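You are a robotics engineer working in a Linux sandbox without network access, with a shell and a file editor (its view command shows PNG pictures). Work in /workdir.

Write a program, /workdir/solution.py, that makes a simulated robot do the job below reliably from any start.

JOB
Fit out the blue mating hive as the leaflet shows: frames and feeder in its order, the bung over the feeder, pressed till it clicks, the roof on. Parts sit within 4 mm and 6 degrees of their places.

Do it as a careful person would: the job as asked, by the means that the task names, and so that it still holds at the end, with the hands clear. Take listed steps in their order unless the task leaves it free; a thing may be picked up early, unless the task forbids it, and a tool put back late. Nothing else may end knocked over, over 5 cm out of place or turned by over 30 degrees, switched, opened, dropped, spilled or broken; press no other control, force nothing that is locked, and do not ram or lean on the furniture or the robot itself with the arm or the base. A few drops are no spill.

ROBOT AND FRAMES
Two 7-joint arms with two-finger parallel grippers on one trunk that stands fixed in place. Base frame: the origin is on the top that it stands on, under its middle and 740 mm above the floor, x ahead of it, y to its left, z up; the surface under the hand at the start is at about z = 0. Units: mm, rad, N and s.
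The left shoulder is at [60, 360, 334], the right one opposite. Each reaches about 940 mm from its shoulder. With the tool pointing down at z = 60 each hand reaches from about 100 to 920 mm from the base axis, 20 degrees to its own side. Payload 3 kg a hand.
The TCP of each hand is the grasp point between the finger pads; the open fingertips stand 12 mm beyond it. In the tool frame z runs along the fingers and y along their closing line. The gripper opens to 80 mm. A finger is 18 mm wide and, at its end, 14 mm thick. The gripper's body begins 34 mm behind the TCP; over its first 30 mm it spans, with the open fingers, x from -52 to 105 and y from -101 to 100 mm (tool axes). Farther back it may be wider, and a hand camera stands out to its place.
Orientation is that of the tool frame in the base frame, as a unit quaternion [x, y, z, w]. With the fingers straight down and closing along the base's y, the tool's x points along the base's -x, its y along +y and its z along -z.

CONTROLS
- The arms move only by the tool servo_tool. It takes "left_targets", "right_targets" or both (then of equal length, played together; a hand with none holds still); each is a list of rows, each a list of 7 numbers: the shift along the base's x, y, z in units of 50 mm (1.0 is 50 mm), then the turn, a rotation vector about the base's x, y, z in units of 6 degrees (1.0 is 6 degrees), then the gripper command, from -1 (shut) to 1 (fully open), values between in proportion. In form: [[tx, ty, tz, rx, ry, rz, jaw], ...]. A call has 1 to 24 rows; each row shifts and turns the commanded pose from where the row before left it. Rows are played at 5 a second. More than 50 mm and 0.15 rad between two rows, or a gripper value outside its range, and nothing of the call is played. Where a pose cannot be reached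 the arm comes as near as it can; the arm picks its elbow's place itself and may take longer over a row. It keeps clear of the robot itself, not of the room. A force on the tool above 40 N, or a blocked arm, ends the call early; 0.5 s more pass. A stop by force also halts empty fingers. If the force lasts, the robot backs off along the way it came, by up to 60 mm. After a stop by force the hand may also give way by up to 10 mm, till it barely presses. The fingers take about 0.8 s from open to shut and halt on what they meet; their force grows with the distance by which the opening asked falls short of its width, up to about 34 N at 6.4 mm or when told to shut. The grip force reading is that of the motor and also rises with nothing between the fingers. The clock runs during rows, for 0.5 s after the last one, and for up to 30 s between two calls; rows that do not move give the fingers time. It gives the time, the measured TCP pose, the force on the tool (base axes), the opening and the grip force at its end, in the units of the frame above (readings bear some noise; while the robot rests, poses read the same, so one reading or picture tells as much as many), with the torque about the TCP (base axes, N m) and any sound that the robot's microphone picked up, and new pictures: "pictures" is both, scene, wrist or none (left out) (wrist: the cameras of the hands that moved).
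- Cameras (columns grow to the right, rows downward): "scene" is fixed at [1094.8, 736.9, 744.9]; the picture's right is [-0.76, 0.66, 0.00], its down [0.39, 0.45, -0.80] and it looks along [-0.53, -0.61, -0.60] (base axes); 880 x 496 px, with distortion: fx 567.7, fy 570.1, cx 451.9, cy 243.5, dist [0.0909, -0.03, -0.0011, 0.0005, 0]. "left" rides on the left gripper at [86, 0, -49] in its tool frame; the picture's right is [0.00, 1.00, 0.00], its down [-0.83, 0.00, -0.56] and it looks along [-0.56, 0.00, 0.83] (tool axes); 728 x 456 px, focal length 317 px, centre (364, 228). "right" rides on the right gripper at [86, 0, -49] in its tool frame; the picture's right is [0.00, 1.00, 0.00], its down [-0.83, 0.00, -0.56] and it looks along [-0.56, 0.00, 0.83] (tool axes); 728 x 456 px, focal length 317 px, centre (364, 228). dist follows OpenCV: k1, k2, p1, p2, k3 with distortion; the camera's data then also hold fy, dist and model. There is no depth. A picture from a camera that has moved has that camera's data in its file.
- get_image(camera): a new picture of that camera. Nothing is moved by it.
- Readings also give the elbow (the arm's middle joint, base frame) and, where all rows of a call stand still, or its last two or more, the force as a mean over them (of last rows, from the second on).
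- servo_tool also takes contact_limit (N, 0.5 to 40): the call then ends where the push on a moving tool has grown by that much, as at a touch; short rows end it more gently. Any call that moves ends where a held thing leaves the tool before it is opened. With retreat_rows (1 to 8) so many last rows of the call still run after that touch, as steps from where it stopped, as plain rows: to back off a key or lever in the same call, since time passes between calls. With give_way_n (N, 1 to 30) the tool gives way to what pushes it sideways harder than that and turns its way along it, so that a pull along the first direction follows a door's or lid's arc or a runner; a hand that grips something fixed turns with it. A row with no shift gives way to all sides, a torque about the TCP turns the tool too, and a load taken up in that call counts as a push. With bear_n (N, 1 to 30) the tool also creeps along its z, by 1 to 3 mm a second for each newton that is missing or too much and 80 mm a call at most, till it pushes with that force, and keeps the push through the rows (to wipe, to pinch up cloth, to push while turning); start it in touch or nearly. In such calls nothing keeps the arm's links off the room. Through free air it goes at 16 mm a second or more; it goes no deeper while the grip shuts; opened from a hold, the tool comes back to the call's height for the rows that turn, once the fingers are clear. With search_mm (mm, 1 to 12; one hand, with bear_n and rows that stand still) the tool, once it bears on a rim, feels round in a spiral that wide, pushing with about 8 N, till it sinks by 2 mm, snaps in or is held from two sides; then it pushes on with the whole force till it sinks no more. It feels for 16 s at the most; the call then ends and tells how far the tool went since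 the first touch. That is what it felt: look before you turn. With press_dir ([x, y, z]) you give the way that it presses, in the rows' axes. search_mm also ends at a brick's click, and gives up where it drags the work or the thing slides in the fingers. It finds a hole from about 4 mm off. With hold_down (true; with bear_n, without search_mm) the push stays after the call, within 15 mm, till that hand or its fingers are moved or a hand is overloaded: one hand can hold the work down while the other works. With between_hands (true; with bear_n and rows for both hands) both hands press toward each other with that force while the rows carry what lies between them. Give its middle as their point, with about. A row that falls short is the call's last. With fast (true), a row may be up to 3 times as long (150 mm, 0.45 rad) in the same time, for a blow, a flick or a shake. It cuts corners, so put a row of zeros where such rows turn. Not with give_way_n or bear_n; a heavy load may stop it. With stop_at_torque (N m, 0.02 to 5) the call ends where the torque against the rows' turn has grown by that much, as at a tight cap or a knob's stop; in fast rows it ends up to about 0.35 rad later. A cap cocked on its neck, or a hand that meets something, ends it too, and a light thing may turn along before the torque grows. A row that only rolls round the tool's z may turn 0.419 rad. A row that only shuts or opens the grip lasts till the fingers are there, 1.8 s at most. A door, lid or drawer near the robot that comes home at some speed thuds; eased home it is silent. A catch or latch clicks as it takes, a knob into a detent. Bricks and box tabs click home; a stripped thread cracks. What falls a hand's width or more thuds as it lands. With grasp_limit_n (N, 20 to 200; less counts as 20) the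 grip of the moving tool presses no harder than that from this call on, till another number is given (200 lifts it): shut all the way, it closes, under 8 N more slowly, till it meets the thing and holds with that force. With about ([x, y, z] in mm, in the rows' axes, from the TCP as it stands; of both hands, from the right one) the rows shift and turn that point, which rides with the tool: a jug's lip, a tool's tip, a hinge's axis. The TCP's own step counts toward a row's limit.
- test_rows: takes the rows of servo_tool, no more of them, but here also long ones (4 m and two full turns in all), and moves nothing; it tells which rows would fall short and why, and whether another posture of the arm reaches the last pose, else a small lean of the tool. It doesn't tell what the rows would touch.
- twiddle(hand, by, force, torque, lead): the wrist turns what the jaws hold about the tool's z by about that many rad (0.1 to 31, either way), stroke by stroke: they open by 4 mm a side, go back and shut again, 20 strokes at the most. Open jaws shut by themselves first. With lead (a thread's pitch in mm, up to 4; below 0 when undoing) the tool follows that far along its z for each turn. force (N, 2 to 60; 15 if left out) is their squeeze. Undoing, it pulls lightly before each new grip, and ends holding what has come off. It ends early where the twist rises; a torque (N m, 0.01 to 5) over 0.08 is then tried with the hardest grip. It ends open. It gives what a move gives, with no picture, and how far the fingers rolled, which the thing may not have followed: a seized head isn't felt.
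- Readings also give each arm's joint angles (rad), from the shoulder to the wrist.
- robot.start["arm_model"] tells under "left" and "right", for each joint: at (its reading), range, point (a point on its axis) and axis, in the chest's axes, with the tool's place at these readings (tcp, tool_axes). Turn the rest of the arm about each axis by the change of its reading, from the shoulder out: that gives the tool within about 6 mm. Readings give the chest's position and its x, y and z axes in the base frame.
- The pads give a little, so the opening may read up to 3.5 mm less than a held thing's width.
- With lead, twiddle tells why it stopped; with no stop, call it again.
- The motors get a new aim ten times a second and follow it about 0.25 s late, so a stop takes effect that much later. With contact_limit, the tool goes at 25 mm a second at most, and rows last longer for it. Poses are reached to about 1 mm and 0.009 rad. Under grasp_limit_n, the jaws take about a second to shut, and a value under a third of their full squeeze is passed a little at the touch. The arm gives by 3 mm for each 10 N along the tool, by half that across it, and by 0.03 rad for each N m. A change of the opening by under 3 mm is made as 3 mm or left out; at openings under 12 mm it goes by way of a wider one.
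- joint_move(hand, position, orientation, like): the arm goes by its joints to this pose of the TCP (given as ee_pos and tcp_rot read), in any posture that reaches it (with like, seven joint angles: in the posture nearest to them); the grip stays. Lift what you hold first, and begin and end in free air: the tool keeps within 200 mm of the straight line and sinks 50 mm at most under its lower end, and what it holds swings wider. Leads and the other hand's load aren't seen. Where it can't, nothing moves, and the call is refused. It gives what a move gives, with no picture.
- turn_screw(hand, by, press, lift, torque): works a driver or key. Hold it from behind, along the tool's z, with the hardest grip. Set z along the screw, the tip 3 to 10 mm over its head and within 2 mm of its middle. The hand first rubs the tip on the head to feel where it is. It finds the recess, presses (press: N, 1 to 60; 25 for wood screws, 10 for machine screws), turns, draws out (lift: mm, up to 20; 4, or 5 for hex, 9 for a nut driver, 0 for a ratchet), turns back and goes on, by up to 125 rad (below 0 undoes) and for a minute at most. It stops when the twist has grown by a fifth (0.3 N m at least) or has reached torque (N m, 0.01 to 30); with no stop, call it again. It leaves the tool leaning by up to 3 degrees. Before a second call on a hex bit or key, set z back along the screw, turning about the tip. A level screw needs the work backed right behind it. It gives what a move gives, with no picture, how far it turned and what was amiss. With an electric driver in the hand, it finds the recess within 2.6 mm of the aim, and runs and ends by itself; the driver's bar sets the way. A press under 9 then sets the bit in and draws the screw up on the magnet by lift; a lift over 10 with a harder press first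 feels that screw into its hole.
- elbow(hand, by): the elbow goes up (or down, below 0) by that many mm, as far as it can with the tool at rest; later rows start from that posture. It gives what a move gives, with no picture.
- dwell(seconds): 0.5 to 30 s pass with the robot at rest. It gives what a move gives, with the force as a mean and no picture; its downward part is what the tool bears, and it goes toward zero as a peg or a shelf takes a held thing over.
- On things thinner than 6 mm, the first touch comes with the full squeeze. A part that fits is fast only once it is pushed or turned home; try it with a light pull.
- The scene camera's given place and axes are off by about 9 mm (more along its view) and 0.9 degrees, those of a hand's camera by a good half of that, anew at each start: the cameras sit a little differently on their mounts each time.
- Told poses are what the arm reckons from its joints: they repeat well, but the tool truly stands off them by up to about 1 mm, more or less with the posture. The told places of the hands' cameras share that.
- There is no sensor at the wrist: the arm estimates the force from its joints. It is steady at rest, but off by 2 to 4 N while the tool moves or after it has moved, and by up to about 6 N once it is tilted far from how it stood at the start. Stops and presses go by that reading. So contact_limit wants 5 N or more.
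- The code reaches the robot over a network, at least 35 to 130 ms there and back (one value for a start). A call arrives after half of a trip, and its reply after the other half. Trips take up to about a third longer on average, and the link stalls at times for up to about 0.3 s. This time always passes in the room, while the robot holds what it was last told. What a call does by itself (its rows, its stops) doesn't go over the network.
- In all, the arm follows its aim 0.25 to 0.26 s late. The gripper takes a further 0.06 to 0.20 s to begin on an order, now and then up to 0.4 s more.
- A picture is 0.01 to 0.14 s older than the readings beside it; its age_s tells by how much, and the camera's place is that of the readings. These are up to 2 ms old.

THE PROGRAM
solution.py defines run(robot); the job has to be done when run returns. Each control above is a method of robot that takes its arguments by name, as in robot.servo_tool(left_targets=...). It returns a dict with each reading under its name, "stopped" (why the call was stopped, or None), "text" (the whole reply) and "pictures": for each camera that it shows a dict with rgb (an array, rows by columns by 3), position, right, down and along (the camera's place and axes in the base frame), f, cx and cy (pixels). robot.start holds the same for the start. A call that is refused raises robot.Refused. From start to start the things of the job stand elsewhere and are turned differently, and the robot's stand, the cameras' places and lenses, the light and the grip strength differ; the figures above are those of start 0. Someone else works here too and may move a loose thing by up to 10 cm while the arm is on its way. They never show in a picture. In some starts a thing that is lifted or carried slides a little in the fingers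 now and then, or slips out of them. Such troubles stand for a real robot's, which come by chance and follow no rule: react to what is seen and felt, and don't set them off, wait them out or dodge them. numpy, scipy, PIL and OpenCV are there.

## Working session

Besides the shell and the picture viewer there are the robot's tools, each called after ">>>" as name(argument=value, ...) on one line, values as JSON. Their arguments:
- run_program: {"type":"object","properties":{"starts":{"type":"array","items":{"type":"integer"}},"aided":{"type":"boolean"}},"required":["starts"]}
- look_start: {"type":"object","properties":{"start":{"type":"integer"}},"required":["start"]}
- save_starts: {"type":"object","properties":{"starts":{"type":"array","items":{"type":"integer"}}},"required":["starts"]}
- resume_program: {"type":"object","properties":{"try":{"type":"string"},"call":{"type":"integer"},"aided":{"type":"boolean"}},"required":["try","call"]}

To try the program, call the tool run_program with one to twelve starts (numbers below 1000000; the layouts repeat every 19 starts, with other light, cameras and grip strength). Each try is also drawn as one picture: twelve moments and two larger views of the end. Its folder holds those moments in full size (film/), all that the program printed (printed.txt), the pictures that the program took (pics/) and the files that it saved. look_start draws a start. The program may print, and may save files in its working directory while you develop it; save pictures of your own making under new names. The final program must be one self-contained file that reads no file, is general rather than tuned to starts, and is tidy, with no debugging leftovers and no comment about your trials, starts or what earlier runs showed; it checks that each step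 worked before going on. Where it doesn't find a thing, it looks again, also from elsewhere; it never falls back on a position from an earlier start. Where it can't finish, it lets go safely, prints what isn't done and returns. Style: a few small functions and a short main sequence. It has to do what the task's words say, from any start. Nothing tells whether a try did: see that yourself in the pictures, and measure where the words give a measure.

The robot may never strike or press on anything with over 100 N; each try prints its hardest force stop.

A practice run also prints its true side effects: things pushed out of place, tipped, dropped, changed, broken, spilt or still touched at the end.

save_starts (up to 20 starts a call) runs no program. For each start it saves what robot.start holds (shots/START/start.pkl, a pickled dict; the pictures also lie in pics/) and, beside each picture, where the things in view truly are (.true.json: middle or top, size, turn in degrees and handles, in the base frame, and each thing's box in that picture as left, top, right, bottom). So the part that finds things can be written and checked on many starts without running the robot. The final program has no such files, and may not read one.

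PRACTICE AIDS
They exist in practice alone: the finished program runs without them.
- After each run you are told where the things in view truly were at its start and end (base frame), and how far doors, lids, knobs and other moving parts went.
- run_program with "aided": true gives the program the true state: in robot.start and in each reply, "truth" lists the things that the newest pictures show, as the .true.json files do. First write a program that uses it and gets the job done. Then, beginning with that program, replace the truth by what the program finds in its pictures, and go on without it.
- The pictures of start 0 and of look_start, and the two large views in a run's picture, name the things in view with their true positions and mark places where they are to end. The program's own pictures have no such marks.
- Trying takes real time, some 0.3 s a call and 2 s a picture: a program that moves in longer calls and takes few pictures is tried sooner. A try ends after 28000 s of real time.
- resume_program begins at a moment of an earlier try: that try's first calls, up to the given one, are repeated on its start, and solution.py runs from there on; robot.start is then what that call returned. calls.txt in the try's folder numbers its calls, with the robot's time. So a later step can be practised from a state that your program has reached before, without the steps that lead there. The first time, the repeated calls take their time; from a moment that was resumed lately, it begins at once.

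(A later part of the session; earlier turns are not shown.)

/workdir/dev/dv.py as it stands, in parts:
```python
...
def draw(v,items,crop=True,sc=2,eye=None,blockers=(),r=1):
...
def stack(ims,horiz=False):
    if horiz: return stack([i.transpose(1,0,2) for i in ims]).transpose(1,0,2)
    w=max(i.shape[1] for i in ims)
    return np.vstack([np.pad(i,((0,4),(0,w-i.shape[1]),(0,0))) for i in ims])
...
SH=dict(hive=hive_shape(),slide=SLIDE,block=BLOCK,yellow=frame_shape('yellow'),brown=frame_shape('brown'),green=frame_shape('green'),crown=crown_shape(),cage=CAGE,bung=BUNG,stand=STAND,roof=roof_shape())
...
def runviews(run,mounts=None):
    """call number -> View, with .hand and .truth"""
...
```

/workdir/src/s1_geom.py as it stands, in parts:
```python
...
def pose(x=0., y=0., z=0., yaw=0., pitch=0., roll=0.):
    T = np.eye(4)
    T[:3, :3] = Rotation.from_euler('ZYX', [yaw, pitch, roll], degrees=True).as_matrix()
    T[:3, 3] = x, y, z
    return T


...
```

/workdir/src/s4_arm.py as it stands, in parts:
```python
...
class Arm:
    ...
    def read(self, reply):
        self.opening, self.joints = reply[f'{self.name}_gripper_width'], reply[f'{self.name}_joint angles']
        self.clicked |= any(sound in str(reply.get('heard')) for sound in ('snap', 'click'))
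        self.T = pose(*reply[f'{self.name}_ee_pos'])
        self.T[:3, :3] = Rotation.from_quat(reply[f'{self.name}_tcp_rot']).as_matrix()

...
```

>>> run_program(starts=[79,80,81,82,83,84,85,86,87,88,91,94])

```text
start 79: the program ran to its end; ended at 500 s after 245 calls; force stops 0; side effects: none; picture: runs/020_start79/film.png
truly, at the start (base frame, mm): hive body middle [401.0, 215.0, 79.0], turned 90.0 degrees; floor slide middle [598.0, 139.0, 21.0], turned -175.0 degrees; entrance block middle [602.0, 287.0, 20.0], turned 90.0 degrees; yellow wax frame middle [404.0, 503.0, 69.0], turned 108.0 degrees; brown comb frame middle [429.0, 427.0, 69.0], turned 108.0 degrees; brown comb frame middle [379.0, 579.0, 69.0], turned 108.0 degrees; yellow wax frame middle [367.0, 617.0, 69.0], turned 108.0 degrees; yellow wax frame middle [417.0, 465.0, 69.0], turned 108.0 degrees; frame feeder middle [392.0, 541.0, 69.0], turned 108.0 degrees; crown board middle [569.0, 578.0, 24.0], turned 108.0 degrees; queen cage middle [621.0, -26.0, 46.0], turned 69.0 degrees; hive roof middle [527.0, -187.0, 49.0], turned -169.0 degrees; cork bung middle [458.0, -45.0, 32.0], turned 101.0 degrees; right hive board middle [484.0, 550.0, 54.0], turned 108.0 degrees; front hive board middle [597.0, 189.0, 5.0], turned 90.0 degrees; left hive board middle [519.0, -144.0, 33.0], turned 101.0 degrees
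truly, at the end (base frame, mm): hive body middle [398.0, 215.0, 79.0], turned 91.0 degrees; floor slide middle [426.0, 216.0, 31.0], turned 91.0 degrees; entrance block middle [471.0, 286.0, 54.0], turned 91.0 degrees; hive roof middle [390.0, 214.0, 184.0], turned -89.0 degrees
0@156 1@182 2@210 3@236 4@263 5@291 6@317 7@343 8@371 9@398 10@464 11@496

start 80: the program ran to its end; ended at 463 s after 245 calls; force stops 0; side effects: none; picture: runs/020_start80/film.png
truly, at the start (base frame, mm): hive body middle [383.0, 235.0, 79.0], turned 88.0 degrees; floor slide middle [639.0, 157.0, 21.0], turned 107.0 degrees; entrance block middle [606.0, 312.0, 20.0], turned 92.0 degrees; yellow wax frame middle [391.0, 500.0, 69.0], turned 91.0 degrees; brown comb frame middle [392.0, 420.0, 69.0], turned 91.0 degrees; brown comb frame middle [390.0, 580.0, 69.0], turned 91.0 degrees; yellow wax frame middle [389.0, 620.0, 69.0], turned 91.0 degrees; yellow wax frame middle [391.0, 460.0, 69.0], turned 91.0 degrees; frame feeder middle [390.0, 540.0, 69.0], turned 91.0 degrees; crown board middle [546.0, 569.0, 24.0], turned -87.0 degrees; queen cage middle [598.0, -153.0, 46.0], turned -56.0 degrees; hive roof middle [444.0, -260.0, 49.0], turned 94.0 degrees; cork bung middle [439.0, -51.0, 32.0], turned 94.0 degrees; front hive board middle [604.0, 214.0, 5.0], turned 92.0 degrees; left hive board middle [486.0, -156.0, 33.0], turned 94.0 degrees; right hive board middle [480.0, 522.0, 54.0], turned 91.0 degrees
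truly, at the end (base frame, mm): hive body middle [382.0, 235.0, 79.0], turned 88.0 degrees; floor slide middle [409.0, 234.0, 31.0], turned 88.0 degrees; entrance block middle [458.0, 303.0, 54.0], turned 88.0 degrees; hive roof middle [373.0, 235.0, 184.0], turned 88.0 degrees
0@132 1@157 2@184 3@209 4@232 5@261 6@289 7@313 8@344 9@370 10@428 11@459

start 81: the program ran to its end; ended at 648 s after 309 calls; force stops 0; side effects: none; picture: runs/020_start81/film.png
truly, at the start (base frame, mm): hive body middle [307.0, 277.0, 79.0], turned 179.0 degrees; floor slide middle [580.0, 168.0, 21.0], turned -10.0 degrees; entrance block middle [647.0, 302.0, 20.0], turned -157.0 degrees; yellow wax frame middle [401.0, 504.0, 69.0], turned 90.0 degrees; brown comb frame middle [400.0, 424.0, 69.0], turned 90.0 degrees; brown comb frame middle [401.0, 584.0, 69.0], turned 90.0 degrees; yellow wax frame middle [401.0, 624.0, 69.0], turned 90.0 degrees; yellow wax frame middle [400.0, 464.0, 69.0], turned 90.0 degrees; frame feeder middle [401.0, 544.0, 69.0], turned 90.0 degrees; crown board middle [603.0, 521.0, 24.0], turned 96.0 degrees; queen cage middle [568.0, -49.0, 50.0], turned 93.0 degrees; hive roof middle [526.0, -203.0, 49.0], turned -177.0 degrees; cork bung middle [478.0, -53.0, 32.0], turned 93.0 degrees; right hive board middle [491.0, 523.0, 54.0], turned 90.0 degrees; left hive board middle [524.0, -159.0, 33.0], turned 93.0 degrees; front hive board middle [588.0, 213.0, 5.0], turned 80.0 degrees
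truly, at the end (base frame, mm): hive body middle [376.0, 253.0, 79.0], turned 91.0 degrees; floor slide middle [403.0, 254.0, 31.0], turned 91.0 degrees; entrance block middle [449.0, 324.0, 54.0], turned 91.0 degrees; hive roof middle [367.0, 252.0, 184.0], turned -89.0 degrees
Trying again, as the hive body slipped out.
0@296 1@321 2@349 Trying again, as the brown frame slipped out.
3@399 4@422 5@446 6@472 7@498 8@525 9@552 10@611 11@644

start 82: the program ran to its end; ended at 525 s after 255 calls; force stops 0; side effects: none; picture: runs/020_start82/film.png
truly, at the start (base frame, mm): hive body middle [412.0, 247.0, 79.0], turned 88.0 degrees; floor slide middle [608.0, 133.0, 21.0], turned 2.0 degrees; entrance block middle [629.0, 294.0, 20.0], turned -12.0 degrees; yellow wax frame middle [398.0, 549.0, 69.0], turned 95.0 degrees; brown comb frame middle [405.0, 469.0, 69.0], turned 95.0 degrees; brown comb frame middle [391.0, 629.0, 69.0], turned 95.0 degrees; yellow wax frame middle [387.0, 669.0, 69.0], turned 95.0 degrees; yellow wax frame middle [401.0, 509.0, 69.0], turned 95.0 degrees; frame feeder middle [394.0, 589.0, 69.0], turned 95.0 degrees; crown board middle [575.0, 585.0, 24.0], turned 95.0 degrees; queen cage middle [579.0, -30.0, 50.0], turned 95.0 degrees; hive roof middle [596.0, -260.0, 49.0], turned 128.0 degrees; cork bung middle [489.0, -37.0, 32.0], turned 95.0 degrees; right hive board middle [486.0, 577.0, 54.0], turned 95.0 degrees; front hive board middle [606.0, 179.0, 5.0], turned 92.0 degrees; left hive board middle [537.0, -142.0, 33.0], turned 95.0 degrees
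truly, at the end (base frame, mm): hive body middle [410.0, 247.0, 79.0], turned 89.0 degrees; floor slide middle [437.0, 246.0, 31.0], turned 89.0 degrees; entrance block middle [486.0, 316.0, 54.0], turned 89.0 degrees; frame feeder middle [403.0, 337.0, 103.0], turned 89.0 degrees; crown board middle [401.0, 248.0, 164.0], turned 89.0 degrees; hive roof middle [401.0, 248.0, 184.0], turned 89.0 degrees; cork bung middle [403.0, 338.0, 162.0], turned 118.0 degrees
0@159 1@185 2@212 3@237 Trying again, as the brown frame slipped out.
4@293 5@317 6@340 7@364 8@391 9@420 10@479 11@520

start 83: the program ran to its end; ended at 463 s after 237 calls; force stops 0; side effects: none; picture: runs/020_start83/film.png
truly, at the start (base frame, mm): hive body middle [389.0, 218.0, 79.0], turned 91.0 degrees; floor slide middle [619.0, 130.0, 21.0], turned 96.0 degrees; entrance block middle [671.0, 277.0, 20.0], turned -124.0 degrees; yellow wax frame middle [425.0, 494.0, 69.0], turned 101.0 degrees; brown comb frame middle [440.0, 415.0, 69.0], turned 101.0 degrees; brown comb frame middle [410.0, 572.0, 69.0], turned 101.0 degrees; yellow wax frame middle [402.0, 612.0, 69.0], turned 101.0 degrees; yellow wax frame middle [432.0, 455.0, 69.0], turned 101.0 degrees; frame feeder middle [417.0, 533.0, 69.0], turned 101.0 degrees; crown board middle [598.0, 547.0, 24.0], turned 101.0 degrees; queen cage middle [638.0, -107.0, 46.0], turned -90.0 degrees; hive roof middle [519.0, -253.0, 49.0], turned -24.0 degrees; cork bung middle [487.0, -61.0, 32.0], turned 80.0 degrees; right hive board middle [509.0, 530.0, 54.0], turned 101.0 degrees; left hive board middle [508.0, -174.0, 33.0], turned 80.0 degrees; front hive board middle [599.0, 193.0, 5.0], turned 85.0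 degrees
truly, at the end (base frame, mm): hive body middle [387.0, 218.0, 79.0], turned 92.0 degrees; floor slide middle [414.0, 219.0, 31.0], turned 92.0 degrees; entrance block middle [459.0, 290.0, 54.0], turned 92.0 degrees; hive roof middle [378.0, 217.0, 184.0], turned -88.0 degrees
0@128 1@154 2@181 3@206 4@231 5@263 6@287 7@317 8@344 9@372 10@427 11@458

start 84: the program ran to its end; ended at 505 s after 249 calls; force stops 0; side effects: none; picture: runs/020_start84/film.png
truly, at the start (base frame, mm): hive body middle [371.0, 250.0, 79.0], turned 92.0 degrees; floor slide middle [572.0, 193.0, 21.0], turned -3.0 degrees; entrance block middle [651.0, 331.0, 20.0], turned 83.0 degrees; yellow wax frame middle [348.0, 592.0, 69.0], turned 84.0 degrees; brown comb frame middle [339.0, 513.0, 69.0], turned 84.0 degrees; brown comb frame middle [357.0, 672.0, 69.0], turned 84.0 degrees; yellow wax frame middle [362.0, 712.0, 69.0], turned 84.0 degrees; yellow wax frame middle [344.0, 553.0, 69.0], turned 84.0 degrees; frame feeder middle [353.0, 632.0, 69.0], turned 84.0 degrees; crown board middle [529.0, 592.0, 24.0], turned 84.0 degrees; queen cage middle [604.0, 15.0, 46.0], turned 36.0 degrees; hive roof middle [487.0, -213.0, 49.0], turned 122.0 degrees; cork bung middle [451.0, -5.0, 32.0], turned 92.0 degrees; right hive board middle [440.0, 602.0, 54.0], turned 84.0 degrees; front hive board middle [575.0, 239.0, 5.0], turned 87.0 degrees; left hive board middle [495.0, -111.0, 33.0], turned 92.0 degrees
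truly, at the end (base frame, mm): hive body middle [369.0, 250.0, 79.0], turned 93.0 degrees; floor slide middle [396.0, 251.0, 31.0], turned 93.0 degrees; entrance block middle [440.0, 324.0, 54.0], turned 93.0 degrees; hive roof middle [360.0, 249.0, 184.0], turned 93.0 degrees; right hive board middle [440.0, 603.0, 54.0], turned 84.0 degrees
0@163 1@189 2@218 3@242 4@268 5@298 6@323 7@350 8@377 9@404 10@460 11@501

start 85: the program ran to its end; ended at 502 s after 245 calls; force stops 0; side effects: none; picture: runs/020_start85/film.png
truly, at the start (base frame, mm): hive body middle [397.0, 239.0, 79.0], turned 86.0 degrees; floor slide middle [597.0, 101.0, 21.0], turned -176.0 degrees; entrance block middle [645.0, 265.0, 20.0], turned 160.0 degrees; yellow wax frame middle [418.0, 511.0, 69.0], turned 89.0 degrees; brown comb frame middle [417.0, 431.0, 69.0], turned 89.0 degrees; brown comb frame middle [419.0, 591.0, 69.0], turned 89.0 degrees; yellow wax frame middle [420.0, 631.0, 69.0], turned 89.0 degrees; yellow wax frame middle [418.0, 471.0, 69.0], turned 89.0 degrees; frame feeder middle [419.0, 551.0, 69.0], turned 89.0 degrees; crown board middle [598.0, 528.0, 24.0], turned 89.0 degrees; queen cage middle [613.0, -69.0, 46.0], turned -14.0 degrees; hive roof middle [557.0, -217.0, 49.0], turned -172.0 degrees; cork bung middle [434.0, -76.0, 32.0], turned 100.0 degrees; front hive board middle [598.0, 168.0, 5.0], turned 91.0 degrees; left hive board middle [492.0, -176.0, 33.0], turned 100.0 degrees; right hive board middle [508.0, 529.0, 54.0], turned 89.0 degrees
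truly, at the end (base frame, mm): hive body middle [394.0, 240.0, 79.0], turned 85.0 degrees; floor slide middle [421.0, 237.0, 31.0], turned 85.0 degrees; entrance block middle [474.0, 303.0, 54.0], turned 85.0 degrees; hive roof middle [384.0, 240.0, 184.0], turned -95.0 degrees
0@180 1@205 2@233 3@259 4@284 5@308 6@330 7@354 8@380 9@406 10@468 11@498

start 86: the program ran to its end; ended at 410 s after 197 calls; force stops 0; side effects: none; picture: runs/020_start86/film.png
truly, at the start (base frame, mm): hive body middle [396.0, 236.0, 79.0], turned 88.0 degrees; floor slide middle [613.0, 128.0, 21.0], turned 3.0 degrees; entrance block middle [610.0, 272.0, 20.0], turned 93.0 degrees; yellow wax frame middle [414.0, 518.0, 69.0], turned 91.0 degrees; brown comb frame middle [415.0, 438.0, 69.0], turned 91.0 degrees; brown comb frame middle [412.0, 598.0, 69.0], turned 91.0 degrees; yellow wax frame middle [411.0, 638.0, 69.0], turned 91.0 degrees; yellow wax frame middle [414.0, 478.0, 69.0], turned 91.0 degrees; frame feeder middle [413.0, 558.0, 69.0], turned 91.0 degrees; crown board middle [593.0, 542.0, 24.0], turned 91.0 degrees; queen cage middle [627.0, -17.0, 46.0], turned 17.0 degrees; hive roof middle [594.0, -216.0, 47.0], turned -85.0 degrees; cork bung middle [457.0, -31.0, 32.0], turned 93.0 degrees; right hive board middle [503.0, 540.0, 54.0], turned 91.0 degrees; front hive board middle [610.0, 174.0, 5.0], turned 93.0 degrees; left hive board middle [503.0, -137.0, 33.0], turned 93.0 degrees
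truly, at the end (base frame, mm): hive body middle [389.0, 234.0, 79.0], turned 86.0 degrees; floor slide middle [416.0, 232.0, 31.0], turned 86.0 degrees; entrance block middle [468.0, 298.0, 54.0], turned 86.0 degrees; yellow wax frame middle [413.0, 519.0, 69.0], turned 91.0 degrees; brown comb frame middle [377.0, 181.0, 103.0], turned 86.0 degrees; brown comb frame middle [377.0, 389.0, 47.0], turned 86.0 degrees; yellow wax frame middle [374.0, 145.0, 103.0], turned 86.0 degrees; yellow wax frame middle [414.0, 479.0, 69.0], turned 91.0 degrees; frame feeder middle [413.0, 558.0, 69.0], turned 91.0 degrees; crown board middle [593.0, 542.0, 24.0], turned 91.0 degrees; queen cage middle [627.0, -17.0, 46.0], turned 17.0 degrees; hive roof middle [594.0, -216.0, 47.0], turned -85.0 degrees; cork bung middle [457.0, -31.0, 32.0], turned 93.0 degrees
0@156 1@181 2@208 Trying again, as the brown frame does not find its seat.
3@300 Trying again, as the brown frame slipped out.
Trying again, as the brown frame slipped out.
Trying again, as the brown frame cannot be taken.
Trying again, as the brown frame cannot be taken.
Trying again, as the brown frame cannot be taken.
4@399 Stopped, as the brown frame cannot be taken. Not fitted: brown frame, yellow frame, yellow frame, feeder, crown board, queen cage, bung, roof

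start 87: the program ran to its end; ended at 540 s after 263 calls; force stops 0; side effects: none; picture: runs/020_start87/film.png
truly, at the start (base frame, mm): hive body middle [404.0, 12.0, 79.0], turned 91.0 degrees; floor slide middle [615.0, -55.0, 21.0], turned 1.0 degrees; entrance block middle [617.0, 89.0, 20.0], turned 91.0 degrees; yellow wax frame middle [391.0, 339.0, 69.0], turned 75.0 degrees; brown comb frame middle [371.0, 262.0, 69.0], turned 75.0 degrees; brown comb frame middle [412.0, 417.0, 69.0], turned 75.0 degrees; yellow wax frame middle [422.0, 455.0, 69.0], turned 75.0 degrees; yellow wax frame middle [381.0, 300.0, 69.0], turned 75.0 degrees; frame feeder middle [402.0, 378.0, 69.0], turned 75.0 degrees; crown board middle [571.0, 313.0, 24.0], turned 75.0 degrees; queen cage middle [644.0, -215.0, 46.0], turned -75.0 degrees; hive roof middle [474.0, -453.0, 49.0], turned -78.0 degrees; cork bung middle [473.0, -242.0, 32.0], turned 91.0 degrees; right hive board middle [484.0, 336.0, 54.0], turned 75.0 degrees; front hive board middle [614.0, -9.0, 5.0], turned 91.0 degrees; stone dish middle [420.0, 750.0, 146.0], turned 166.0 degrees
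truly, at the end (base frame, mm): hive body middle [403.0, 12.0, 79.0], turned 92.0 degrees; floor slide middle [430.0, 13.0, 31.0], turned 92.0 degrees; entrance block middle [475.0, 84.0, 54.0], turned 92.0 degrees; frame feeder middle [392.0, 101.0, 103.0], turned 92.0 degrees; crown board middle [393.0, 12.0, 164.0], turned 92.0 degrees; queen cage middle [395.0, -24.0, 142.0], turned -88.0 degrees; hive roof middle [394.0, 13.0, 184.0], turned -88.0 degrees; cork bung middle [390.0, 102.0, 162.0], turned 58.0 degrees; new carrot seed tin middle [230.0, 730.0, 141.0], turned 106.0 degrees; stone dish middle [420.0, 750.0, 146.0], turned 166.0 degrees
0@179 1@215 2@242 3@270 4@295 5@320 6@348 7@371 8@399 9@437 10@496 11@535

start 88: the program ran to its end; ended at 591 s after 310 calls; force stops 0; side effects: none; picture: runs/020_start88/film.png
truly, at the start (base frame, mm): hive body middle [404.0, 231.0, 79.0], turned 89.0 degrees; floor slide middle [600.0, 156.0, 21.0], turned 0.0 degrees; entrance block middle [605.0, 300.0, 20.0], turned 90.0 degrees; yellow wax frame middle [444.0, 504.0, 69.0], turned 90.0 degrees; brown comb frame middle [444.0, 424.0, 69.0], turned 90.0 degrees; brown comb frame middle [444.0, 584.0, 69.0], turned 90.0 degrees; yellow wax frame middle [444.0, 624.0, 69.0], turned 90.0 degrees; yellow wax frame middle [444.0, 464.0, 69.0], turned 90.0 degrees; frame feeder middle [444.0, 544.0, 69.0], turned 90.0 degrees; crown board middle [624.0, 523.0, 24.0], turned 90.0 degrees; queen cage middle [662.0, 17.0, 46.0], turned -134.0 degrees; hive roof middle [567.0, -197.0, 49.0], turned 94.0 degrees; cork bung middle [496.0, -2.0, 32.0], turned 88.0 degrees; right hive board middle [534.0, 524.0, 54.0], turned 90.0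 degrees; left hive board middle [532.0, -111.0, 33.0], turned 88.0 degrees; front hive board middle [600.0, 202.0, 5.0], turned 90.0 degrees
truly, at the end (base frame, mm): hive body middle [404.0, 232.0, 79.0], turned 89.0 degrees; floor slide middle [431.0, 232.0, 31.0], turned 89.0 degrees; entrance block middle [480.0, 301.0, 54.0], turned 89.0 degrees; hive roof middle [394.0, 231.0, 184.0], turned 89.0 degrees
0@196 1@221 2@248 Trying again, as the brown frame does not find its seat.
3@348 4@382 5@407 6@437 7@464 8@492 9@517 10@555 11@587

start 91: the program ran to its end; ended at 613 s after 297 calls; force stops 0; side effects: none; picture: runs/020_start91/film.png
truly, at the start (base frame, mm): hive body middle [320.0, 279.0, 79.0], turned -18.0 degrees; floor slide middle [588.0, 172.0, 21.0], turned -1.0 degrees; entrance block middle [675.0, 328.0, 19.0], turned 7.0 degrees; yellow wax frame middle [387.0, 541.0, 69.0], turned 94.0 degrees; brown comb frame middle [393.0, 462.0, 69.0], turned 94.0 degrees; brown comb frame middle [381.0, 621.0, 69.0], turned 94.0 degrees; yellow wax frame middle [378.0, 661.0, 69.0], turned 94.0 degrees; yellow wax frame middle [390.0, 502.0, 69.0], turned 94.0 degrees; frame feeder middle [384.0, 581.0, 69.0], turned 94.0 degrees; crown board middle [544.0, 636.0, 24.0], turned 94.0 degrees; queen cage middle [651.0, -33.0, 46.0], turned 175.0 degrees; hive roof middle [525.0, -257.0, 49.0], turned -61.0 degrees; cork bung middle [499.0, -45.0, 32.0], turned 87.0 degrees; right hive board middle [475.0, 568.0, 54.0], turned 94.0 degrees; hive leaflet middle [217.0, -89.0, 133.0], turned 97.0 degrees; left hive board middle [533.0, -155.0, 33.0], turned 87.0 degrees
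truly, at the end (base frame, mm): hive body middle [383.0, 248.0, 79.0], turned 91.0 degrees; floor slide middle [410.0, 249.0, 31.0], turned 91.0 degrees; entrance block middle [457.0, 320.0, 54.0], turned 91.0 degrees; yellow wax frame middle [373.0, 302.0, 103.0], turned 91.0 degrees; frame feeder middle [373.0, 338.0, 103.0], turned 91.0 degrees; crown board middle [375.0, 249.0, 164.0], turned 91.0 degrees; queen cage middle [375.0, 213.0, 142.0], turned 91.0 degrees; hive roof middle [375.0, 249.0, 184.0], turned -89.0 degrees; cork bung middle [373.0, 339.0, 162.0], turned 59.0 degrees
0@290 1@317 2@344 3@369 4@391 5@414 6@439 7@463 8@491 9@517 10@564 11@607

start 94: the program ran to its end; ended at 599 s after 282 calls; force stops 0; side effects: none; picture: runs/020_start94/film.png
truly, at the start (base frame, mm): hive body middle [331.0, 277.0, 79.0], turned 169.0 degrees; floor slide middle [616.0, 138.0, 21.0], turned -83.0 degrees; entrance block middle [556.0, 279.0, 20.0], turned -107.0 degrees; yellow wax frame middle [413.0, 535.0, 69.0], turned 101.0 degrees; brown comb frame middle [429.0, 456.0, 69.0], turned 101.0 degrees; brown comb frame middle [397.0, 613.0, 69.0], turned 101.0 degrees; yellow wax frame middle [389.0, 652.0, 69.0], turned 101.0 degrees; yellow wax frame middle [421.0, 496.0, 69.0], turned 101.0 degrees; frame feeder middle [405.0, 574.0, 69.0], turned 101.0 degrees; crown board middle [585.0, 590.0, 24.0], turned 101.0 degrees; queen cage middle [549.0, -37.0, 50.0], turned 92.0 degrees; hive roof middle [564.0, -202.0, 49.0], turned 176.0 degrees; cork bung middle [459.0, -40.0, 32.0], turned 92.0 degrees; left hive board middle [504.0, -147.0, 33.0], turned 92.0 degrees; front hive board middle [593.0, 178.0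, 5.0], turned 91.0 degrees; right hive board middle [497.0, 572.0, 54.0], turned 101.0 degrees
truly, at the end (base frame, mm): hive body middle [397.0, 276.0, 79.0], turned 90.0 degrees; floor slide middle [424.0, 276.0, 31.0], turned 90.0 degrees; entrance block middle [471.0, 346.0, 54.0], turned 90.0 degrees; hive roof middle [388.0, 276.0, 184.0], turned 90.0 degrees
0@280 1@308 2@337 3@363 4@386 5@411 6@435 7@459 8@487 9@514 10@562 11@595
```

```bash
cd /workdir; sed -n '/=== 3 /,/=== 4 /p' runs/020_start88/trace.txt | head -60 | sed 's/  */ /g' | cut -c1-175
```

```text
=== 3 brown frame from call 115
#116 t256 take>send>travel l13 {'fast': True} [443.2 584.3 175.6 -0.1 -0.0 -0.1] F [-0.7 -2.0 0.6] w 23.0 
#117 take>confirm PIC left
 put confirm brown frame [441.4 583.7 117.4 89.8 -0.7 -0.2] mark 0.92
#118 t257 take>move l2 [440.9 584.3 150.3 -0.1 -0.0 -0.1] F [-0.8 -2.3 1.6] w 23.0 
#119 t259 take>feel l7 {'contact_limit': 9} [442.5 583.2 116.4 -0.1 -0.1 0.3] F [-0.9 -1.3 2.5] w 23.0 
#120 t260 take>fingers l1 [442.5 583.2 116.2 -0.1 -0.2 0.3] F [-1.1 -1.6 2.5] w 17.3 
#121 t261 take l3 [442.4 583.4 140.3 -0.1 0.1 -0.1] F [ 0.4 -1.2 0.0] w 17.3 
#122 t266 insert>insert>travel l17 [395.0 177.1 273.7 -1.1 -0.2 0.0] F [-0.3 -1.6 -0.2] w 17.3 
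#123 insert>insert>line_up PIC left
 line_up brown 44/53 [393.8 177.1 274.4 88.9 -0.0 -0.6] moved [-0.0 0.1 -0.5 -0.4 -0.0 0.0]
 line_up blue 593/632 [395.1 232.0 0.1 89.1 -0.0 0.1] moved [-0.1 -0.3 0.1 0.1 -0.0 -0.1]
 rel [-54.9 0.8 274.3 -0.2 -0.0 -0.7]
 line_up brown 44/54 [393.9 177.1 273.4 88.9 -0.0 -0.0] moved [-0.0 0.0 1.6 0.2 -0.0 0.1]
 line_up blue 594/632 [395.1 232.0 -0.1 89.1 0.0 0.1] moved [-0.1 -0.3 -0.1 0.1 0.0 -0.1]
 rel [-54.9 0.7 273.5 -0.2 -0.0 -0.1]
 line_up brown 33/58 [393.8 177.2 270.2 88.9 -0.0 -0.2] moved [ 0.0 0.1 1.4 -0.0 -0.0 0.0]
 line_up blue 595/633 [395.1 231.2 -0.1 89.0 0.0 0.1] moved [-0.8 -0.4 -0.1 0.1 0.0 -0.2]
 rel [-54.1 0.7 270.3 -0.2 -0.0 -0.3]
 line_up brown 47/50 [396.8 177.0 274.2 89.0 0.0 -0.5] moved [-0.0 -2.9 -0.7 -0.3 0.0 0.1]
 line_up blue 594/632 [395.1 231.9 0.0 89.1 0.0 0.1] moved [-0.1 -0.3 0.0 0.1 0.0 -0.1]
 rel [-54.9 -2.2 274.1 -0.2 0.0 -0.6]
#124 t269 insert>insert>move l7 [395.7 177.9 173.1 -0.6 0.2 0.1] F [-0.3 -0.4 0.9] w 17.3 
#125 insert>insert>line_up PIC left
 line_up brown 47/52 [394.6 177.9 173.8 89.5 -0.1 0.0] moved [-0.0 -0.1 0.0 0.2 0.0 0.0]
 line_up blue 342/409 [394.7 232.1 0.1 89.2 -0.0 0.1] moved [ 0.1 0.4 0.1 0.1 -0.0 0.1]
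 rel [-54.0 -0.4 173.7 0.3 -0.1 -0.0]
#126 t270 insert>insert>enter_straight>move l2 [395.8 178.1 171.0 -1.1 0.5 -0.5] F [-0.5 -0.7 1.3] w 17.3 
#127 t273 insert>insert>enter_straight>feel l12 {'contact_limit': 8} [394.6 177.6 159.4 -1.0 0.1 -0.0] F [-1.6 -2.0 2.5] w 17.6 {'stopped': "stopped in row 10 (left hand): the
#128 t274 insert>insert>move l2 [396.2 178.3 173.3 -0.5 0.6 0.5] F [-1.6 -0.5 0.5] w 17.6 
#129 insert>insert>line_up PIC left
 line_up brown 29/53 [395.1 178.3 173.9 89.6 -0.5 0.0] moved [-0.0 -0.0 -0.1 -0.4 0.0 0.0]
 line_up blue 353/413 [394.9 232.0 0.1 89.4 -0.1 0.0] moved [-0.0 -0.2 0.1 0.0 -0.1 0.2]
 rel [-53.6 -0.7 173.8 0.3 -0.4 -0.0]
 line_up brown 38/54 [395.8 178.3 172.0 89.6 -0.5 0.1] moved [-0.0 -0.7 1.0 -0.3 0.0 0.0]
 line_up blue 354/413 [394.8 232.2 0.1 89.4 -0.1 0.0] moved [ 0.1 -0.1 0.1 0.0 -0.1 0.2]
 rel [-53.7 -1.5 172.0 0.3 -0.4 0.1]
 line_up brown 30/57 [395.8 178.2 169.9 89.6 -0.5 1.3] moved [-0.0 -0.7 1.9 0.9 0.0 -0.0]
 line_up blue 355/414 [394.8 232.3 0.0 89.4 -0.1 0.0] moved [ 0.3 -0.1 0.0 0.0 -0.1 0.2]
 rel [-53.9 -1.5 170.0 0.2 -0.4 1.3]
 line_up brown 47/49 [397.7 178.2 173.4 89.8 -0.4 -1.7] moved [-0.1 -2.6 -0.6 -2.1 0.0 0.2]
 line_up blue 349/415 [394.9 232.1 0.1 89.4 -0.0 0.0] moved [-0.0 -0.2 0.1 0.0 -0.0 0.2]
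 rel [-53.7 -3.3 173.3 0.4 -0.4 -1.7]
#130 t276 insert>insert>enter_straight>move l2 [392.2 177.9 171.1 -1.0 1.9 0.1] F [ 0.0 -0.1 0.6] w 17.6 
#131 t278 insert>insert>enter_straight>feel l12 {'contact_limit': 8} [392.3 178.1 160.9 -1.0 2.3 -0.4] F [-0.4 -1.6 0.6] w 17.6 {'stopped': "stopped in row 9 (left hand): the 
#132 t279 insert>insert>move l2 [392.9 178.7 173.7 -1.0 2.4 0.4] F [-0.6 -2.1 0.0] w 17.6 
#133 insert>insert>line_up PIC left
 line_up brown 47/49 [394.4 178.6 173.8 89.2 -0.4 0.2] moved [-0.0 -0.0 0.0 0.0 -0.0 0.0]
 line_up blue 358/420 [394.9 232.2 0.2 89.2 -0.0 0.1] moved [ 0.1 -0.0 0.2 0.1 -0.0 -0.1]
 rel [-53.5 -0.1 173.6 -0.0 -0.4 0.1]
#134 t280 insert>insert>enter_straight>move l2 [393.7 177.8 171.3 -1.0 2.3 -0.1] F [-0.5 -1.8 0.7] w 17.3 
#135 t283 insert>insert>enter_straight>feel l12 {'contact_limit': 8} [393.6 177.8 160.1 -1.0 2.1 -0.1] F [-0.6 -2.3 1.3] w 17.6 {'stopped': "stopped in row 9 (left hand): the 
#136 t284 insert>insert>move l2 [392.8 178.4 174.5 -1.0 2.5 0.2] F [-0.9 -1.5 0.0] w 17.6 
#137 insert>insert>line_up PIC left
 line_up brown 46/49 [394.3 178.3 174.5 89.2 -0.2 0.1] moved [-0.0 0.0 -0.2 -0.1 -0.0 0.0]
 line_up blue 373/418 [394.9 232.0 0.2 89.2 -0.0 0.1] moved [-0.2 -0.0 0.2 0.1 -0.0 -0.0]
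 rel [-53.7 0.1 174.3 0.0 -0.2 0.1]
#138 t285 insert>insert>enter_straight>move l2 [391.7 177.3 171.2 -1.0 2.5 0.2] F [-1.2 -1.1 1.5] w 17.6 
#139 t287 insert>insert>enter_straight>feel l12 {'contact_limit': 8} [392.3 177.3 160.1 -1.0 2.6 -0.0] F [ 0.7 -1.5 1.7] w 17.6 {'stopped': "stopped in row 9 (left hand): the 
#140 t288 insert>insert>move l2 [391.8 177.2 175.1 -1.0 2.2 -0.2] F [-0.2 -3.0 -0.2] w 17.6 
```

```bash
cd /workdir; sed -n '/=== 3 /,$p' runs/020_start86/trace.txt | grep -v -e "line_up [bd]" -e "PIC" | sed 's/  */ /g' | cut -c1-165 | head -120
```

```text
=== 3 brown frame from call 98
#99 t214 take>send>travel l10 {'fast': True} [416.8 440.6 174.3 1.0 0.4 -11.9] F [-1.8 -1.0 -0.5] w 23.0 
 put confirm brown frame [421.6 438.9 116.3 90.9 -0.2 0.3] mark 0.88
#101 t216 take>move l2 [421.6 440.0 149.5 1.0 0.4 -11.9] F [-0.5 -2.0 1.9] w 23.0 
#102 t217 take>feel l7 {'contact_limit': 9} [421.9 440.9 115.0 1.0 0.1 -12.2] F [-1.7 -3.9 3.6] w 23.0 
#103 t218 take>fingers l1 [421.8 441.0 115.6 1.1 0.1 -12.1] F [-1.2 -2.7 5.7] w 17.9 
#104 t220 take l5 [421.7 439.0 138.4 0.9 -0.2 -0.3] F [-0.8 -1.4 -1.4] w 17.5 
#105 t224 insert>insert>travel l14 [384.3 183.5 274.8 -1.6 -0.1 0.0] F [-0.8 -0.6 -1.0] w 17.5 
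 rel [-54.0 -0.2 275.0 -0.0 -0.0 -0.3]
 rel [-54.1 -0.1 274.6 -0.1 -0.0 0.0]
 rel [-53.9 0.2 269.8 -0.0 -0.0 0.6]
 rel [-54.0 1.5 275.1 -0.0 -0.1 -0.4]
#107 t227 insert>insert>move l7 [384.7 183.6 174.6 -1.5 0.2 0.1] F [ 3.7 -1.4 1.0] w 17.5 
 rel [-54.0 -0.8 174.8 -0.3 -0.1 -0.1]
 rel [-54.2 -0.5 174.4 -0.4 -0.1 0.3]
 rel [-53.9 -0.6 169.1 -0.3 -0.1 0.5]
 rel [-53.8 -1.7 175.5 -0.3 -0.0 0.1]
#109 t229 insert>insert>enter_straight>move l2 [384.7 183.0 171.0 -1.6 0.2 0.1] F [ 2.2 -1.8 2.2] w 17.5 
#110 t230 insert>insert>enter_straight>feel l12 {'contact_limit': 8} [384.6 183.4 169.1 -1.5 0.1 -0.1] F [ 4.0 -0.3 2.9] w 17.5 {'stopped': "stopped in row 3 (left h
#111 t231 insert>insert>move l2 [383.5 184.3 173.4 -1.0 0.5 -0.1] F [ 4.4 -2.2 -1.4] w 17.5 
 rel [-52.8 -0.6 173.5 0.6 0.1 -0.1]
#113 t233 insert>insert>enter_straight>move l2 [383.1 183.5 172.0 -1.7 0.5 0.2] F [ 5.6 -0.3 2.6] w 17.5 
#114 t234 insert>insert>enter_straight>feel l12 {'contact_limit': 8} [383.4 182.9 169.3 -1.8 0.5 0.2] F [6.1 0.2 2.0] w 17.5 {'stopped': "stopped in row 5 (left hand
#115 t235 insert>insert>move l2 [381.1 183.7 172.7 -1.3 0.7 0.2] F [ 4.2 -2.2 -0.6] w 17.5 
 rel [-53.1 -0.7 172.3 0.8 -0.2 -0.2]
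 rel [-53.3 -0.4 171.7 0.7 -0.2 0.0]
 rel [-52.8 -0.2 166.5 0.7 -0.2 0.4]
 rel [-52.9 -0.5 172.1 0.6 -0.2 0.0]
#117 t237 insert>insert>enter_straight>move l2 [382.0 182.9 172.4 -1.9 0.9 -0.2] F [ 4.5 -0.4 0.9] w 17.5 
#118 t239 insert>insert>enter_straight>feel l12 {'contact_limit': 8} [381.8 181.6 169.1 -2.1 0.9 -0.2] F [3.1 1.7 2.2] w 17.5 {'stopped': "stopped in row 5 (left han
#119 t240 insert>insert>move l2 [379.2 183.7 173.3 -1.9 0.9 0.1] F [ 3.6 -2.0 -0.2] w 17.5 
 rel [-52.0 -0.4 173.5 1.1 -0.1 -0.1]
#121 t241 insert>insert>enter_straight>move l2 [378.7 180.5 171.9 -3.1 1.1 -0.0] F [6.2 1.8 2.3] w 17.5 
#122 t243 insert>insert>enter_straight>feel l12 {'contact_limit': 8} [378.8 180.1 169.3 -3.2 0.9 -0.1] F [ 3.4 -1.7 0.6] w 17.5 {'stopped': "stopped in row 5 (left h
#123 t244 insert>insert>move l2 [377.3 181.9 172.8 -3.2 1.0 0.2] F [ 3.6 -2.7 -1.5] w 17.5 
 rel [-53.1 0.1 172.8 0.4 -0.2 -0.1]
#125 t245 insert>insert>enter_straight>move l2 [378.6 182.0 171.9 -3.2 1.3 0.2] F [-1.3 -1.8 -0.8] w 17.5 
#126 t247 insert>insert>enter_straight>feel l12 {'contact_limit': 8} [379.4 181.7 167.4 -3.7 1.6 0.2] F [ 0.8 -2.5 1.2] w 17.5 {'stopped': "stopped in row 6 (left ha
#127 t249 insert>insert>move l7 [375.9 181.3 274.9 -3.7 1.3 -0.2] F [-1.6 -2.3 -0.7] w 17.5 
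#128 t253 put_back>set_down>travel l15 [422.1 438.8 141.3 1.1 1.3 0.2] F [-0.1 -2.5 -0.2] w 17.5 
#129 t256 put_back>set_down>feel l11 {'contact_limit': 7} [424.8 438.5 120.9 0.6 0.6 -1.6] F [-7.6 -1.1 22.1] w 17.5 
#130 t257 put_back>set_down>let_go>release>fingers l1 [424.6 438.6 120.8 0.6 0.6 -1.7] F [-1.0 -1.5 0.6] w 23.5 
#131 t258 put_back>set_down>let_go>move l4 [423.8 439.6 184.8 1.1 1.4 0.0] F [-1.1 -1.2 -0.7] w 23.5 
#132 t262 refresh>look_down>send>travel l10 {'fast': True} [394.4 228.0 339.8 -0.2 29.9 0.4] F [0.3 0.0 0.8] w 79.8 
 put refresh hive body [379.8 235.1 0.0 86.0 0.0 -0.0] mark 0.98
#134 t265 track_down>look_down>send>travel l9 {'fast': True} [441.8 431.4 299.0 -0.3 30.3 -0.3] F [-3.2 -2.5 0.6] w 79.8 
#136 t269 track_down>look_again>look_down>send>travel l7 {'fast': True} [441.7 542.4 280.1 0.3 29.9 0.1] F [-1.9 -2.0 0.2] w 79.8 
 put track_down brown frame [417.7 438.6 119.0 90.2 1.5 -1.1] mark 0.98
#138 t282 take>send>travel l9 {'fast': True} [417.9 439.8 177.4 0.5 -1.1 -12.1] F [-1.2 -0.2 1.0] w 23.5 
 put confirm brown frame [417.1 438.4 118.3 90.4 1.3 -1.6] mark 0.85
#140 t283 take>move l2 [417.2 439.9 151.8 0.5 -1.6 -11.7] F [-0.3 -3.1 0.9] w 23.5 
#141 t285 take>feel l8 {'contact_limit': 9} [417.0 439.9 117.1 0.1 -1.8 -11.9] F [-1.3 -1.9 1.8] w 23.5 
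#142 t286 take>fingers l1 [417.1 440.0 117.3 0.2 -1.8 -11.8] F [-1.3 -1.9 1.8] w 18.4 
#143 t287 take l4 [417.3 438.3 140.5 0.5 -1.8 -0.7] F [ 0.6 0.4 -0.5] w 17.5 
#144 t291 insert>insert>travel l14 [376.0 181.3 274.3 -4.2 -0.1 0.1] F [-1.9 -2.0 1.7] w 17.5 
 rel [-53.9 -0.5 274.1 -0.3 -0.1 0.8]
#146 t293 insert>insert>move l7 [375.1 181.1 174.6 -3.9 -0.9 -0.1] F [ 0.8 -1.8 0.8] w 17.5 
 rel [-54.1 0.4 174.2 0.2 0.1 0.2]
 rel [-54.4 0.2 173.5 0.0 0.1 0.7]
#148 t295 insert>insert>enter_straight>move l2 [375.6 181.9 172.3 -3.8 -1.1 0.3] F [ 0.4 -0.8 -0.4] w 17.5 
#149 t298 insert>insert>enter_straight>feel l12 {'contact_limit': 8} [375.3 181.2 152.1 -4.0 -2.1 0.1] F [-1.4 -4.4 1.5] w 17.5 
#150 t299 let_go>release>fingers l1 [376.1 181.9 151.0 -4.0 -2.1 0.1] F [-1.5 -2.4 -0.1] w 23.5 
#151 t300 let_go>move l4 [374.8 181.8 221.1 -4.0 -2.1 0.2] F [-0.9 -0.1 1.2] w 23.5 
 seated brown 90/100 [376.2 181.2 150.4 86.0 0.0 0.0] moved [-0.2 -0.4 0.4 0.1 0.0 -0.1]
 seated blue 392/417 [379.6 235.4 0.0 86.0 -0.0 -0.0] moved [ 0.0 -0.0 -0.0 -0.0 -0.0 -0.0]
 rel [-54.2 -0.4 150.4 -0.0 0.0 0.1]
 seated brown 85/100 [376.0 181.5 153.7 85.7 -0.1 0.0] moved [ 0.1 -0.2 -1.4 0.0 -0.1 -0.3]
 seated blue 389/413 [379.7 235.3 0.2 86.0 -0.0 -0.0] moved [-0.0 -0.1 0.1 -0.0 -0.0 -0.0]
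 rel [-53.8 -0.2 153.5 -0.2 -0.1 0.0]
 seated brown 53/102 [376.4 181.4 158.6 85.7 -0.0 0.2] moved [ 0.0 -0.6 -1.4 0.2 -0.0 -0.4]
 seated blue 384/407 [379.6 235.3 0.2 86.0 -0.0 -0.0] moved [-0.0 0.0 0.1 -0.0 -0.0 -0.0]
 rel [-53.9 -0.7 158.5 -0.3 -0.0 0.2]
=== 4 brown frame from call 152
#153 t306 take>send>travel l13 {'fast': True} [413.8 598.3 175.8 0.8 0.2 -0.3] F [-0.7 -0.3 1.8] w 23.5 
 put confirm brown frame [411.9 598.9 116.6 90.9 -0.6 0.4] mark 0.95
#155 t307 take>move l2 [411.6 598.5 150.3 1.3 0.5 0.1] F [-1.6 -1.4 1.7] w 23.5 
#156 t309 take>feel l8 {'contact_limit': 9} [412.0 598.9 114.9 0.8 0.5 0.1] F [ 0.7 -1.1 0.7] w 23.5 
#157 t310 take>fingers l1 [412.0 598.9 114.9 0.8 0.3 0.1] F [ 0.8 -1.0 0.8] w 17.7 
#158 t311 take l3 [411.3 599.5 138.9 0.8 0.5 0.1] F [-1.4 -1.3 -0.3] w 17.7 
#159 t313 insert>insert>travel l17 [411.1 599.2 261.3 0.8 0.3 0.1] F [-0.6 -1.2 1.6] w 0.0 {'stopped': 'stopped in row 3 (left hand): the held thing left the tool; t
#160 t316 refresh>look_down>send>travel l12 {'fast': True} [394.6 229.2 339.1 0.1 30.2 0.3] F [-0.2 -0.4 2.6] w 80.0 
 put refresh hive body [379.8 235.1 0.0 86.0 0.0 -0.0] mark 0.98
#162 t319 track_down>look_down>send>travel l12 {'fast': True} [429.3 591.6 300.2 -0.0 30.1 -0.1] F [-0.7 -2.0 0.5] w 80.0 
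#164 t323 track_down>look_again>look_down>send>travel l7 {'fast': True} [444.8 698.6 280.1 0.2 29.8 0.2] F [-0.7 -2.5 0.6] w 80.0 
 put track_down brown frame [415.6 594.3 119.9 90.7 0.8 -0.1] mark 0.98
#166 t333 take>send>travel l8 {'fast': True} [416.3 594.1 178.0 0.8 0.1 -0.1] F [-1.0 -2.5 -0.9] w 23.0 
 put confirm brown frame [415.3 594.2 120.3 90.6 0.7 0.1] mark 0.93
#168 t334 take>move l2 [414.5 594.6 154.0 0.3 -0.0 -0.0] F [-1.1 -0.4 0.8] w 23.0 
#169 t336 take>feel l8 {'contact_limit': 9} [416.2 593.9 127.5 0.7 0.1 -0.1] F [-0.4 0.0 1.8] w 23.0 {'stopped': "stopped in row 8 (left hand): the force on the tool
#170 t337 take>fingers l1 [416.2 593.9 127.6 0.7 0.1 -0.1] F [-0.8 -0.3 1.7] w 17.0 
#171 t338 take l3 [415.4 593.7 152.1 0.8 0.1 -0.1] F [-1.3 -0.7 -2.0] w 17.0 
#172 t341 insert>insert>travel l16 [391.2 343.6 274.9 -2.1 -0.1 0.6] F [ 0.9 -2.1 1.1] w 0.0 {'stopped': 'stopped in row 11 (left hand): the held thing left the tool
#173 t343 refresh>look_down>send>travel l8 {'fast': True} [395.1 228.0 339.7 -0.4 30.1 -0.2] F [-1.8 -2.6 1.2] w 80.0 
 put refresh hive body [379.6 234.8 0.0 86.0 0.0 -0.0] mark 0.98
#175 t346 track_down>look_down>send>travel l7 {'fast': True} [408.6 337.2 300.3 0.1 29.8 0.0] F [-0.4 -2.0 0.5] w 80.0 
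#177 t350 track_down>look_again>look_down>send>travel l10 {'fast': True} [353.4 572.7 278.8 0.1 30.1 0.0] F [-0.9 0.8 1.3] w 80.0 
 put track_down brown frame [376.9 389.1 95.3 86.3 0.0 -0.1] mark 0.89
#179 t359 refresh>look_down>send>travel l11 {'fast': True} [394.7 228.1 339.7 0.0 30.1 0.1] F [-0.8 -1.3 0.6] w 80.0 
 put refresh hive body [379.8 235.2 0.0 85.9 -0.0 -0.0] mark 0.98
#181 t362 track_down>look_down>send>travel l8 {'fast': True} [394.9 382.4 300.0 0.0 30.1 0.1] F [-2.6 -1.4 0.6] w 80.0 
#183 t365 track_down>look_again>look_down>send>travel l7 {'fast': True} [396.2 492.2 279.4 0.0 29.8 0.1] F [-0.6 -3.0 0.6] w 80.0 
 put track_down brown frame [376.2 389.5 94.6 86.1 0.3 0.0] mark 0.96
#185 t376 refresh>look_down>send>travel l10 {'fast': True} [395.3 228.5 339.5 -0.1 30.2 -0.3] F [-1.5 -1.8 1.0] w 80.0 
 put refresh hive body [380.0 235.0 0.0 86.0 0.0 -0.0] mark 0.97
#187 t378 track_down>look_down>send>travel l8 {'fast': True} [394.1 383.0 299.5 0.1 29.9 0.0] F [-1.4 -1.2 -1.1] w 80.0 
#189 t382 track_down>look_again>look_down>send>travel l7 {'fast': True} [397.0 492.8 279.7 0.1 29.9 -0.1] F [-0.5 -2.5 -0.7] w 80.0 
 put track_down brown frame [376.6 389.4 94.9 86.2 0.5 0.1] mark 0.96
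#191 t392 refresh>look_down>send>travel l10 {'fast': True} [395.1 227.9 339.8 0.1 30.0 0.3] F [-2.6 0.0 -1.2] w 80.0 
 put refresh hive body [379.8 234.9 0.0 86.1 0.0 -0.0] mark 0.99
#193 t394 track_down>look_down>send>travel l8 {'fast': True} [394.5 382.9 299.4 -0.2 30.1 -0.2] F [-2.3 -2.5 0.7] w 80.0 
#195 t399 track_down>look_again>look_down>send>travel l7 {'fast': True} [396.6 492.6 279.8 0.0 29.7 0.1] F [-2.5 -2.8 1.3] w 80.0 
 put track_down brown frame [376.8 389.3 94.4 86.2 0.7 0.1] mark 0.96
#197 t410 park>travel l9 {'fast': True} [319.8 602.1 451.0 -2.2 0.3 -0.0] F [ 0.2 -0.3 2.9] w 80.0 
```

```bash
cd /workdir; export OMP_NUM_THREADS=1; cat > v/t67.py <<'E'
exec(open('dev/dv.py').read())
ims=[]; sh=SH['brown']
for run,n,Ts in (('020_start86',100,[pose(421.6,438.9,116.3,90.9)]),('020_start88',117,[pose(441.4,583.7,117.4,89.8,-.7)]),('020_start86',108,[pose(384.9,183.6,174.8,88.3)]),('020_start88',125,[pose(394.6,177.9,173.8,89.5)])):
    v=runviews(run)[n]; ims.append(draw(v,[(sh,T) for T in Ts],crop=False,sc=2,r=1.2)[:,420:1040])
cv2.imwrite('v/a.png',cv2.resize(stack(ims,True),None,fx=.72,fy=.72,interpolation=cv2.INTER_AREA))
E
python3 v/t67.py
```

```text
(no output)
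```

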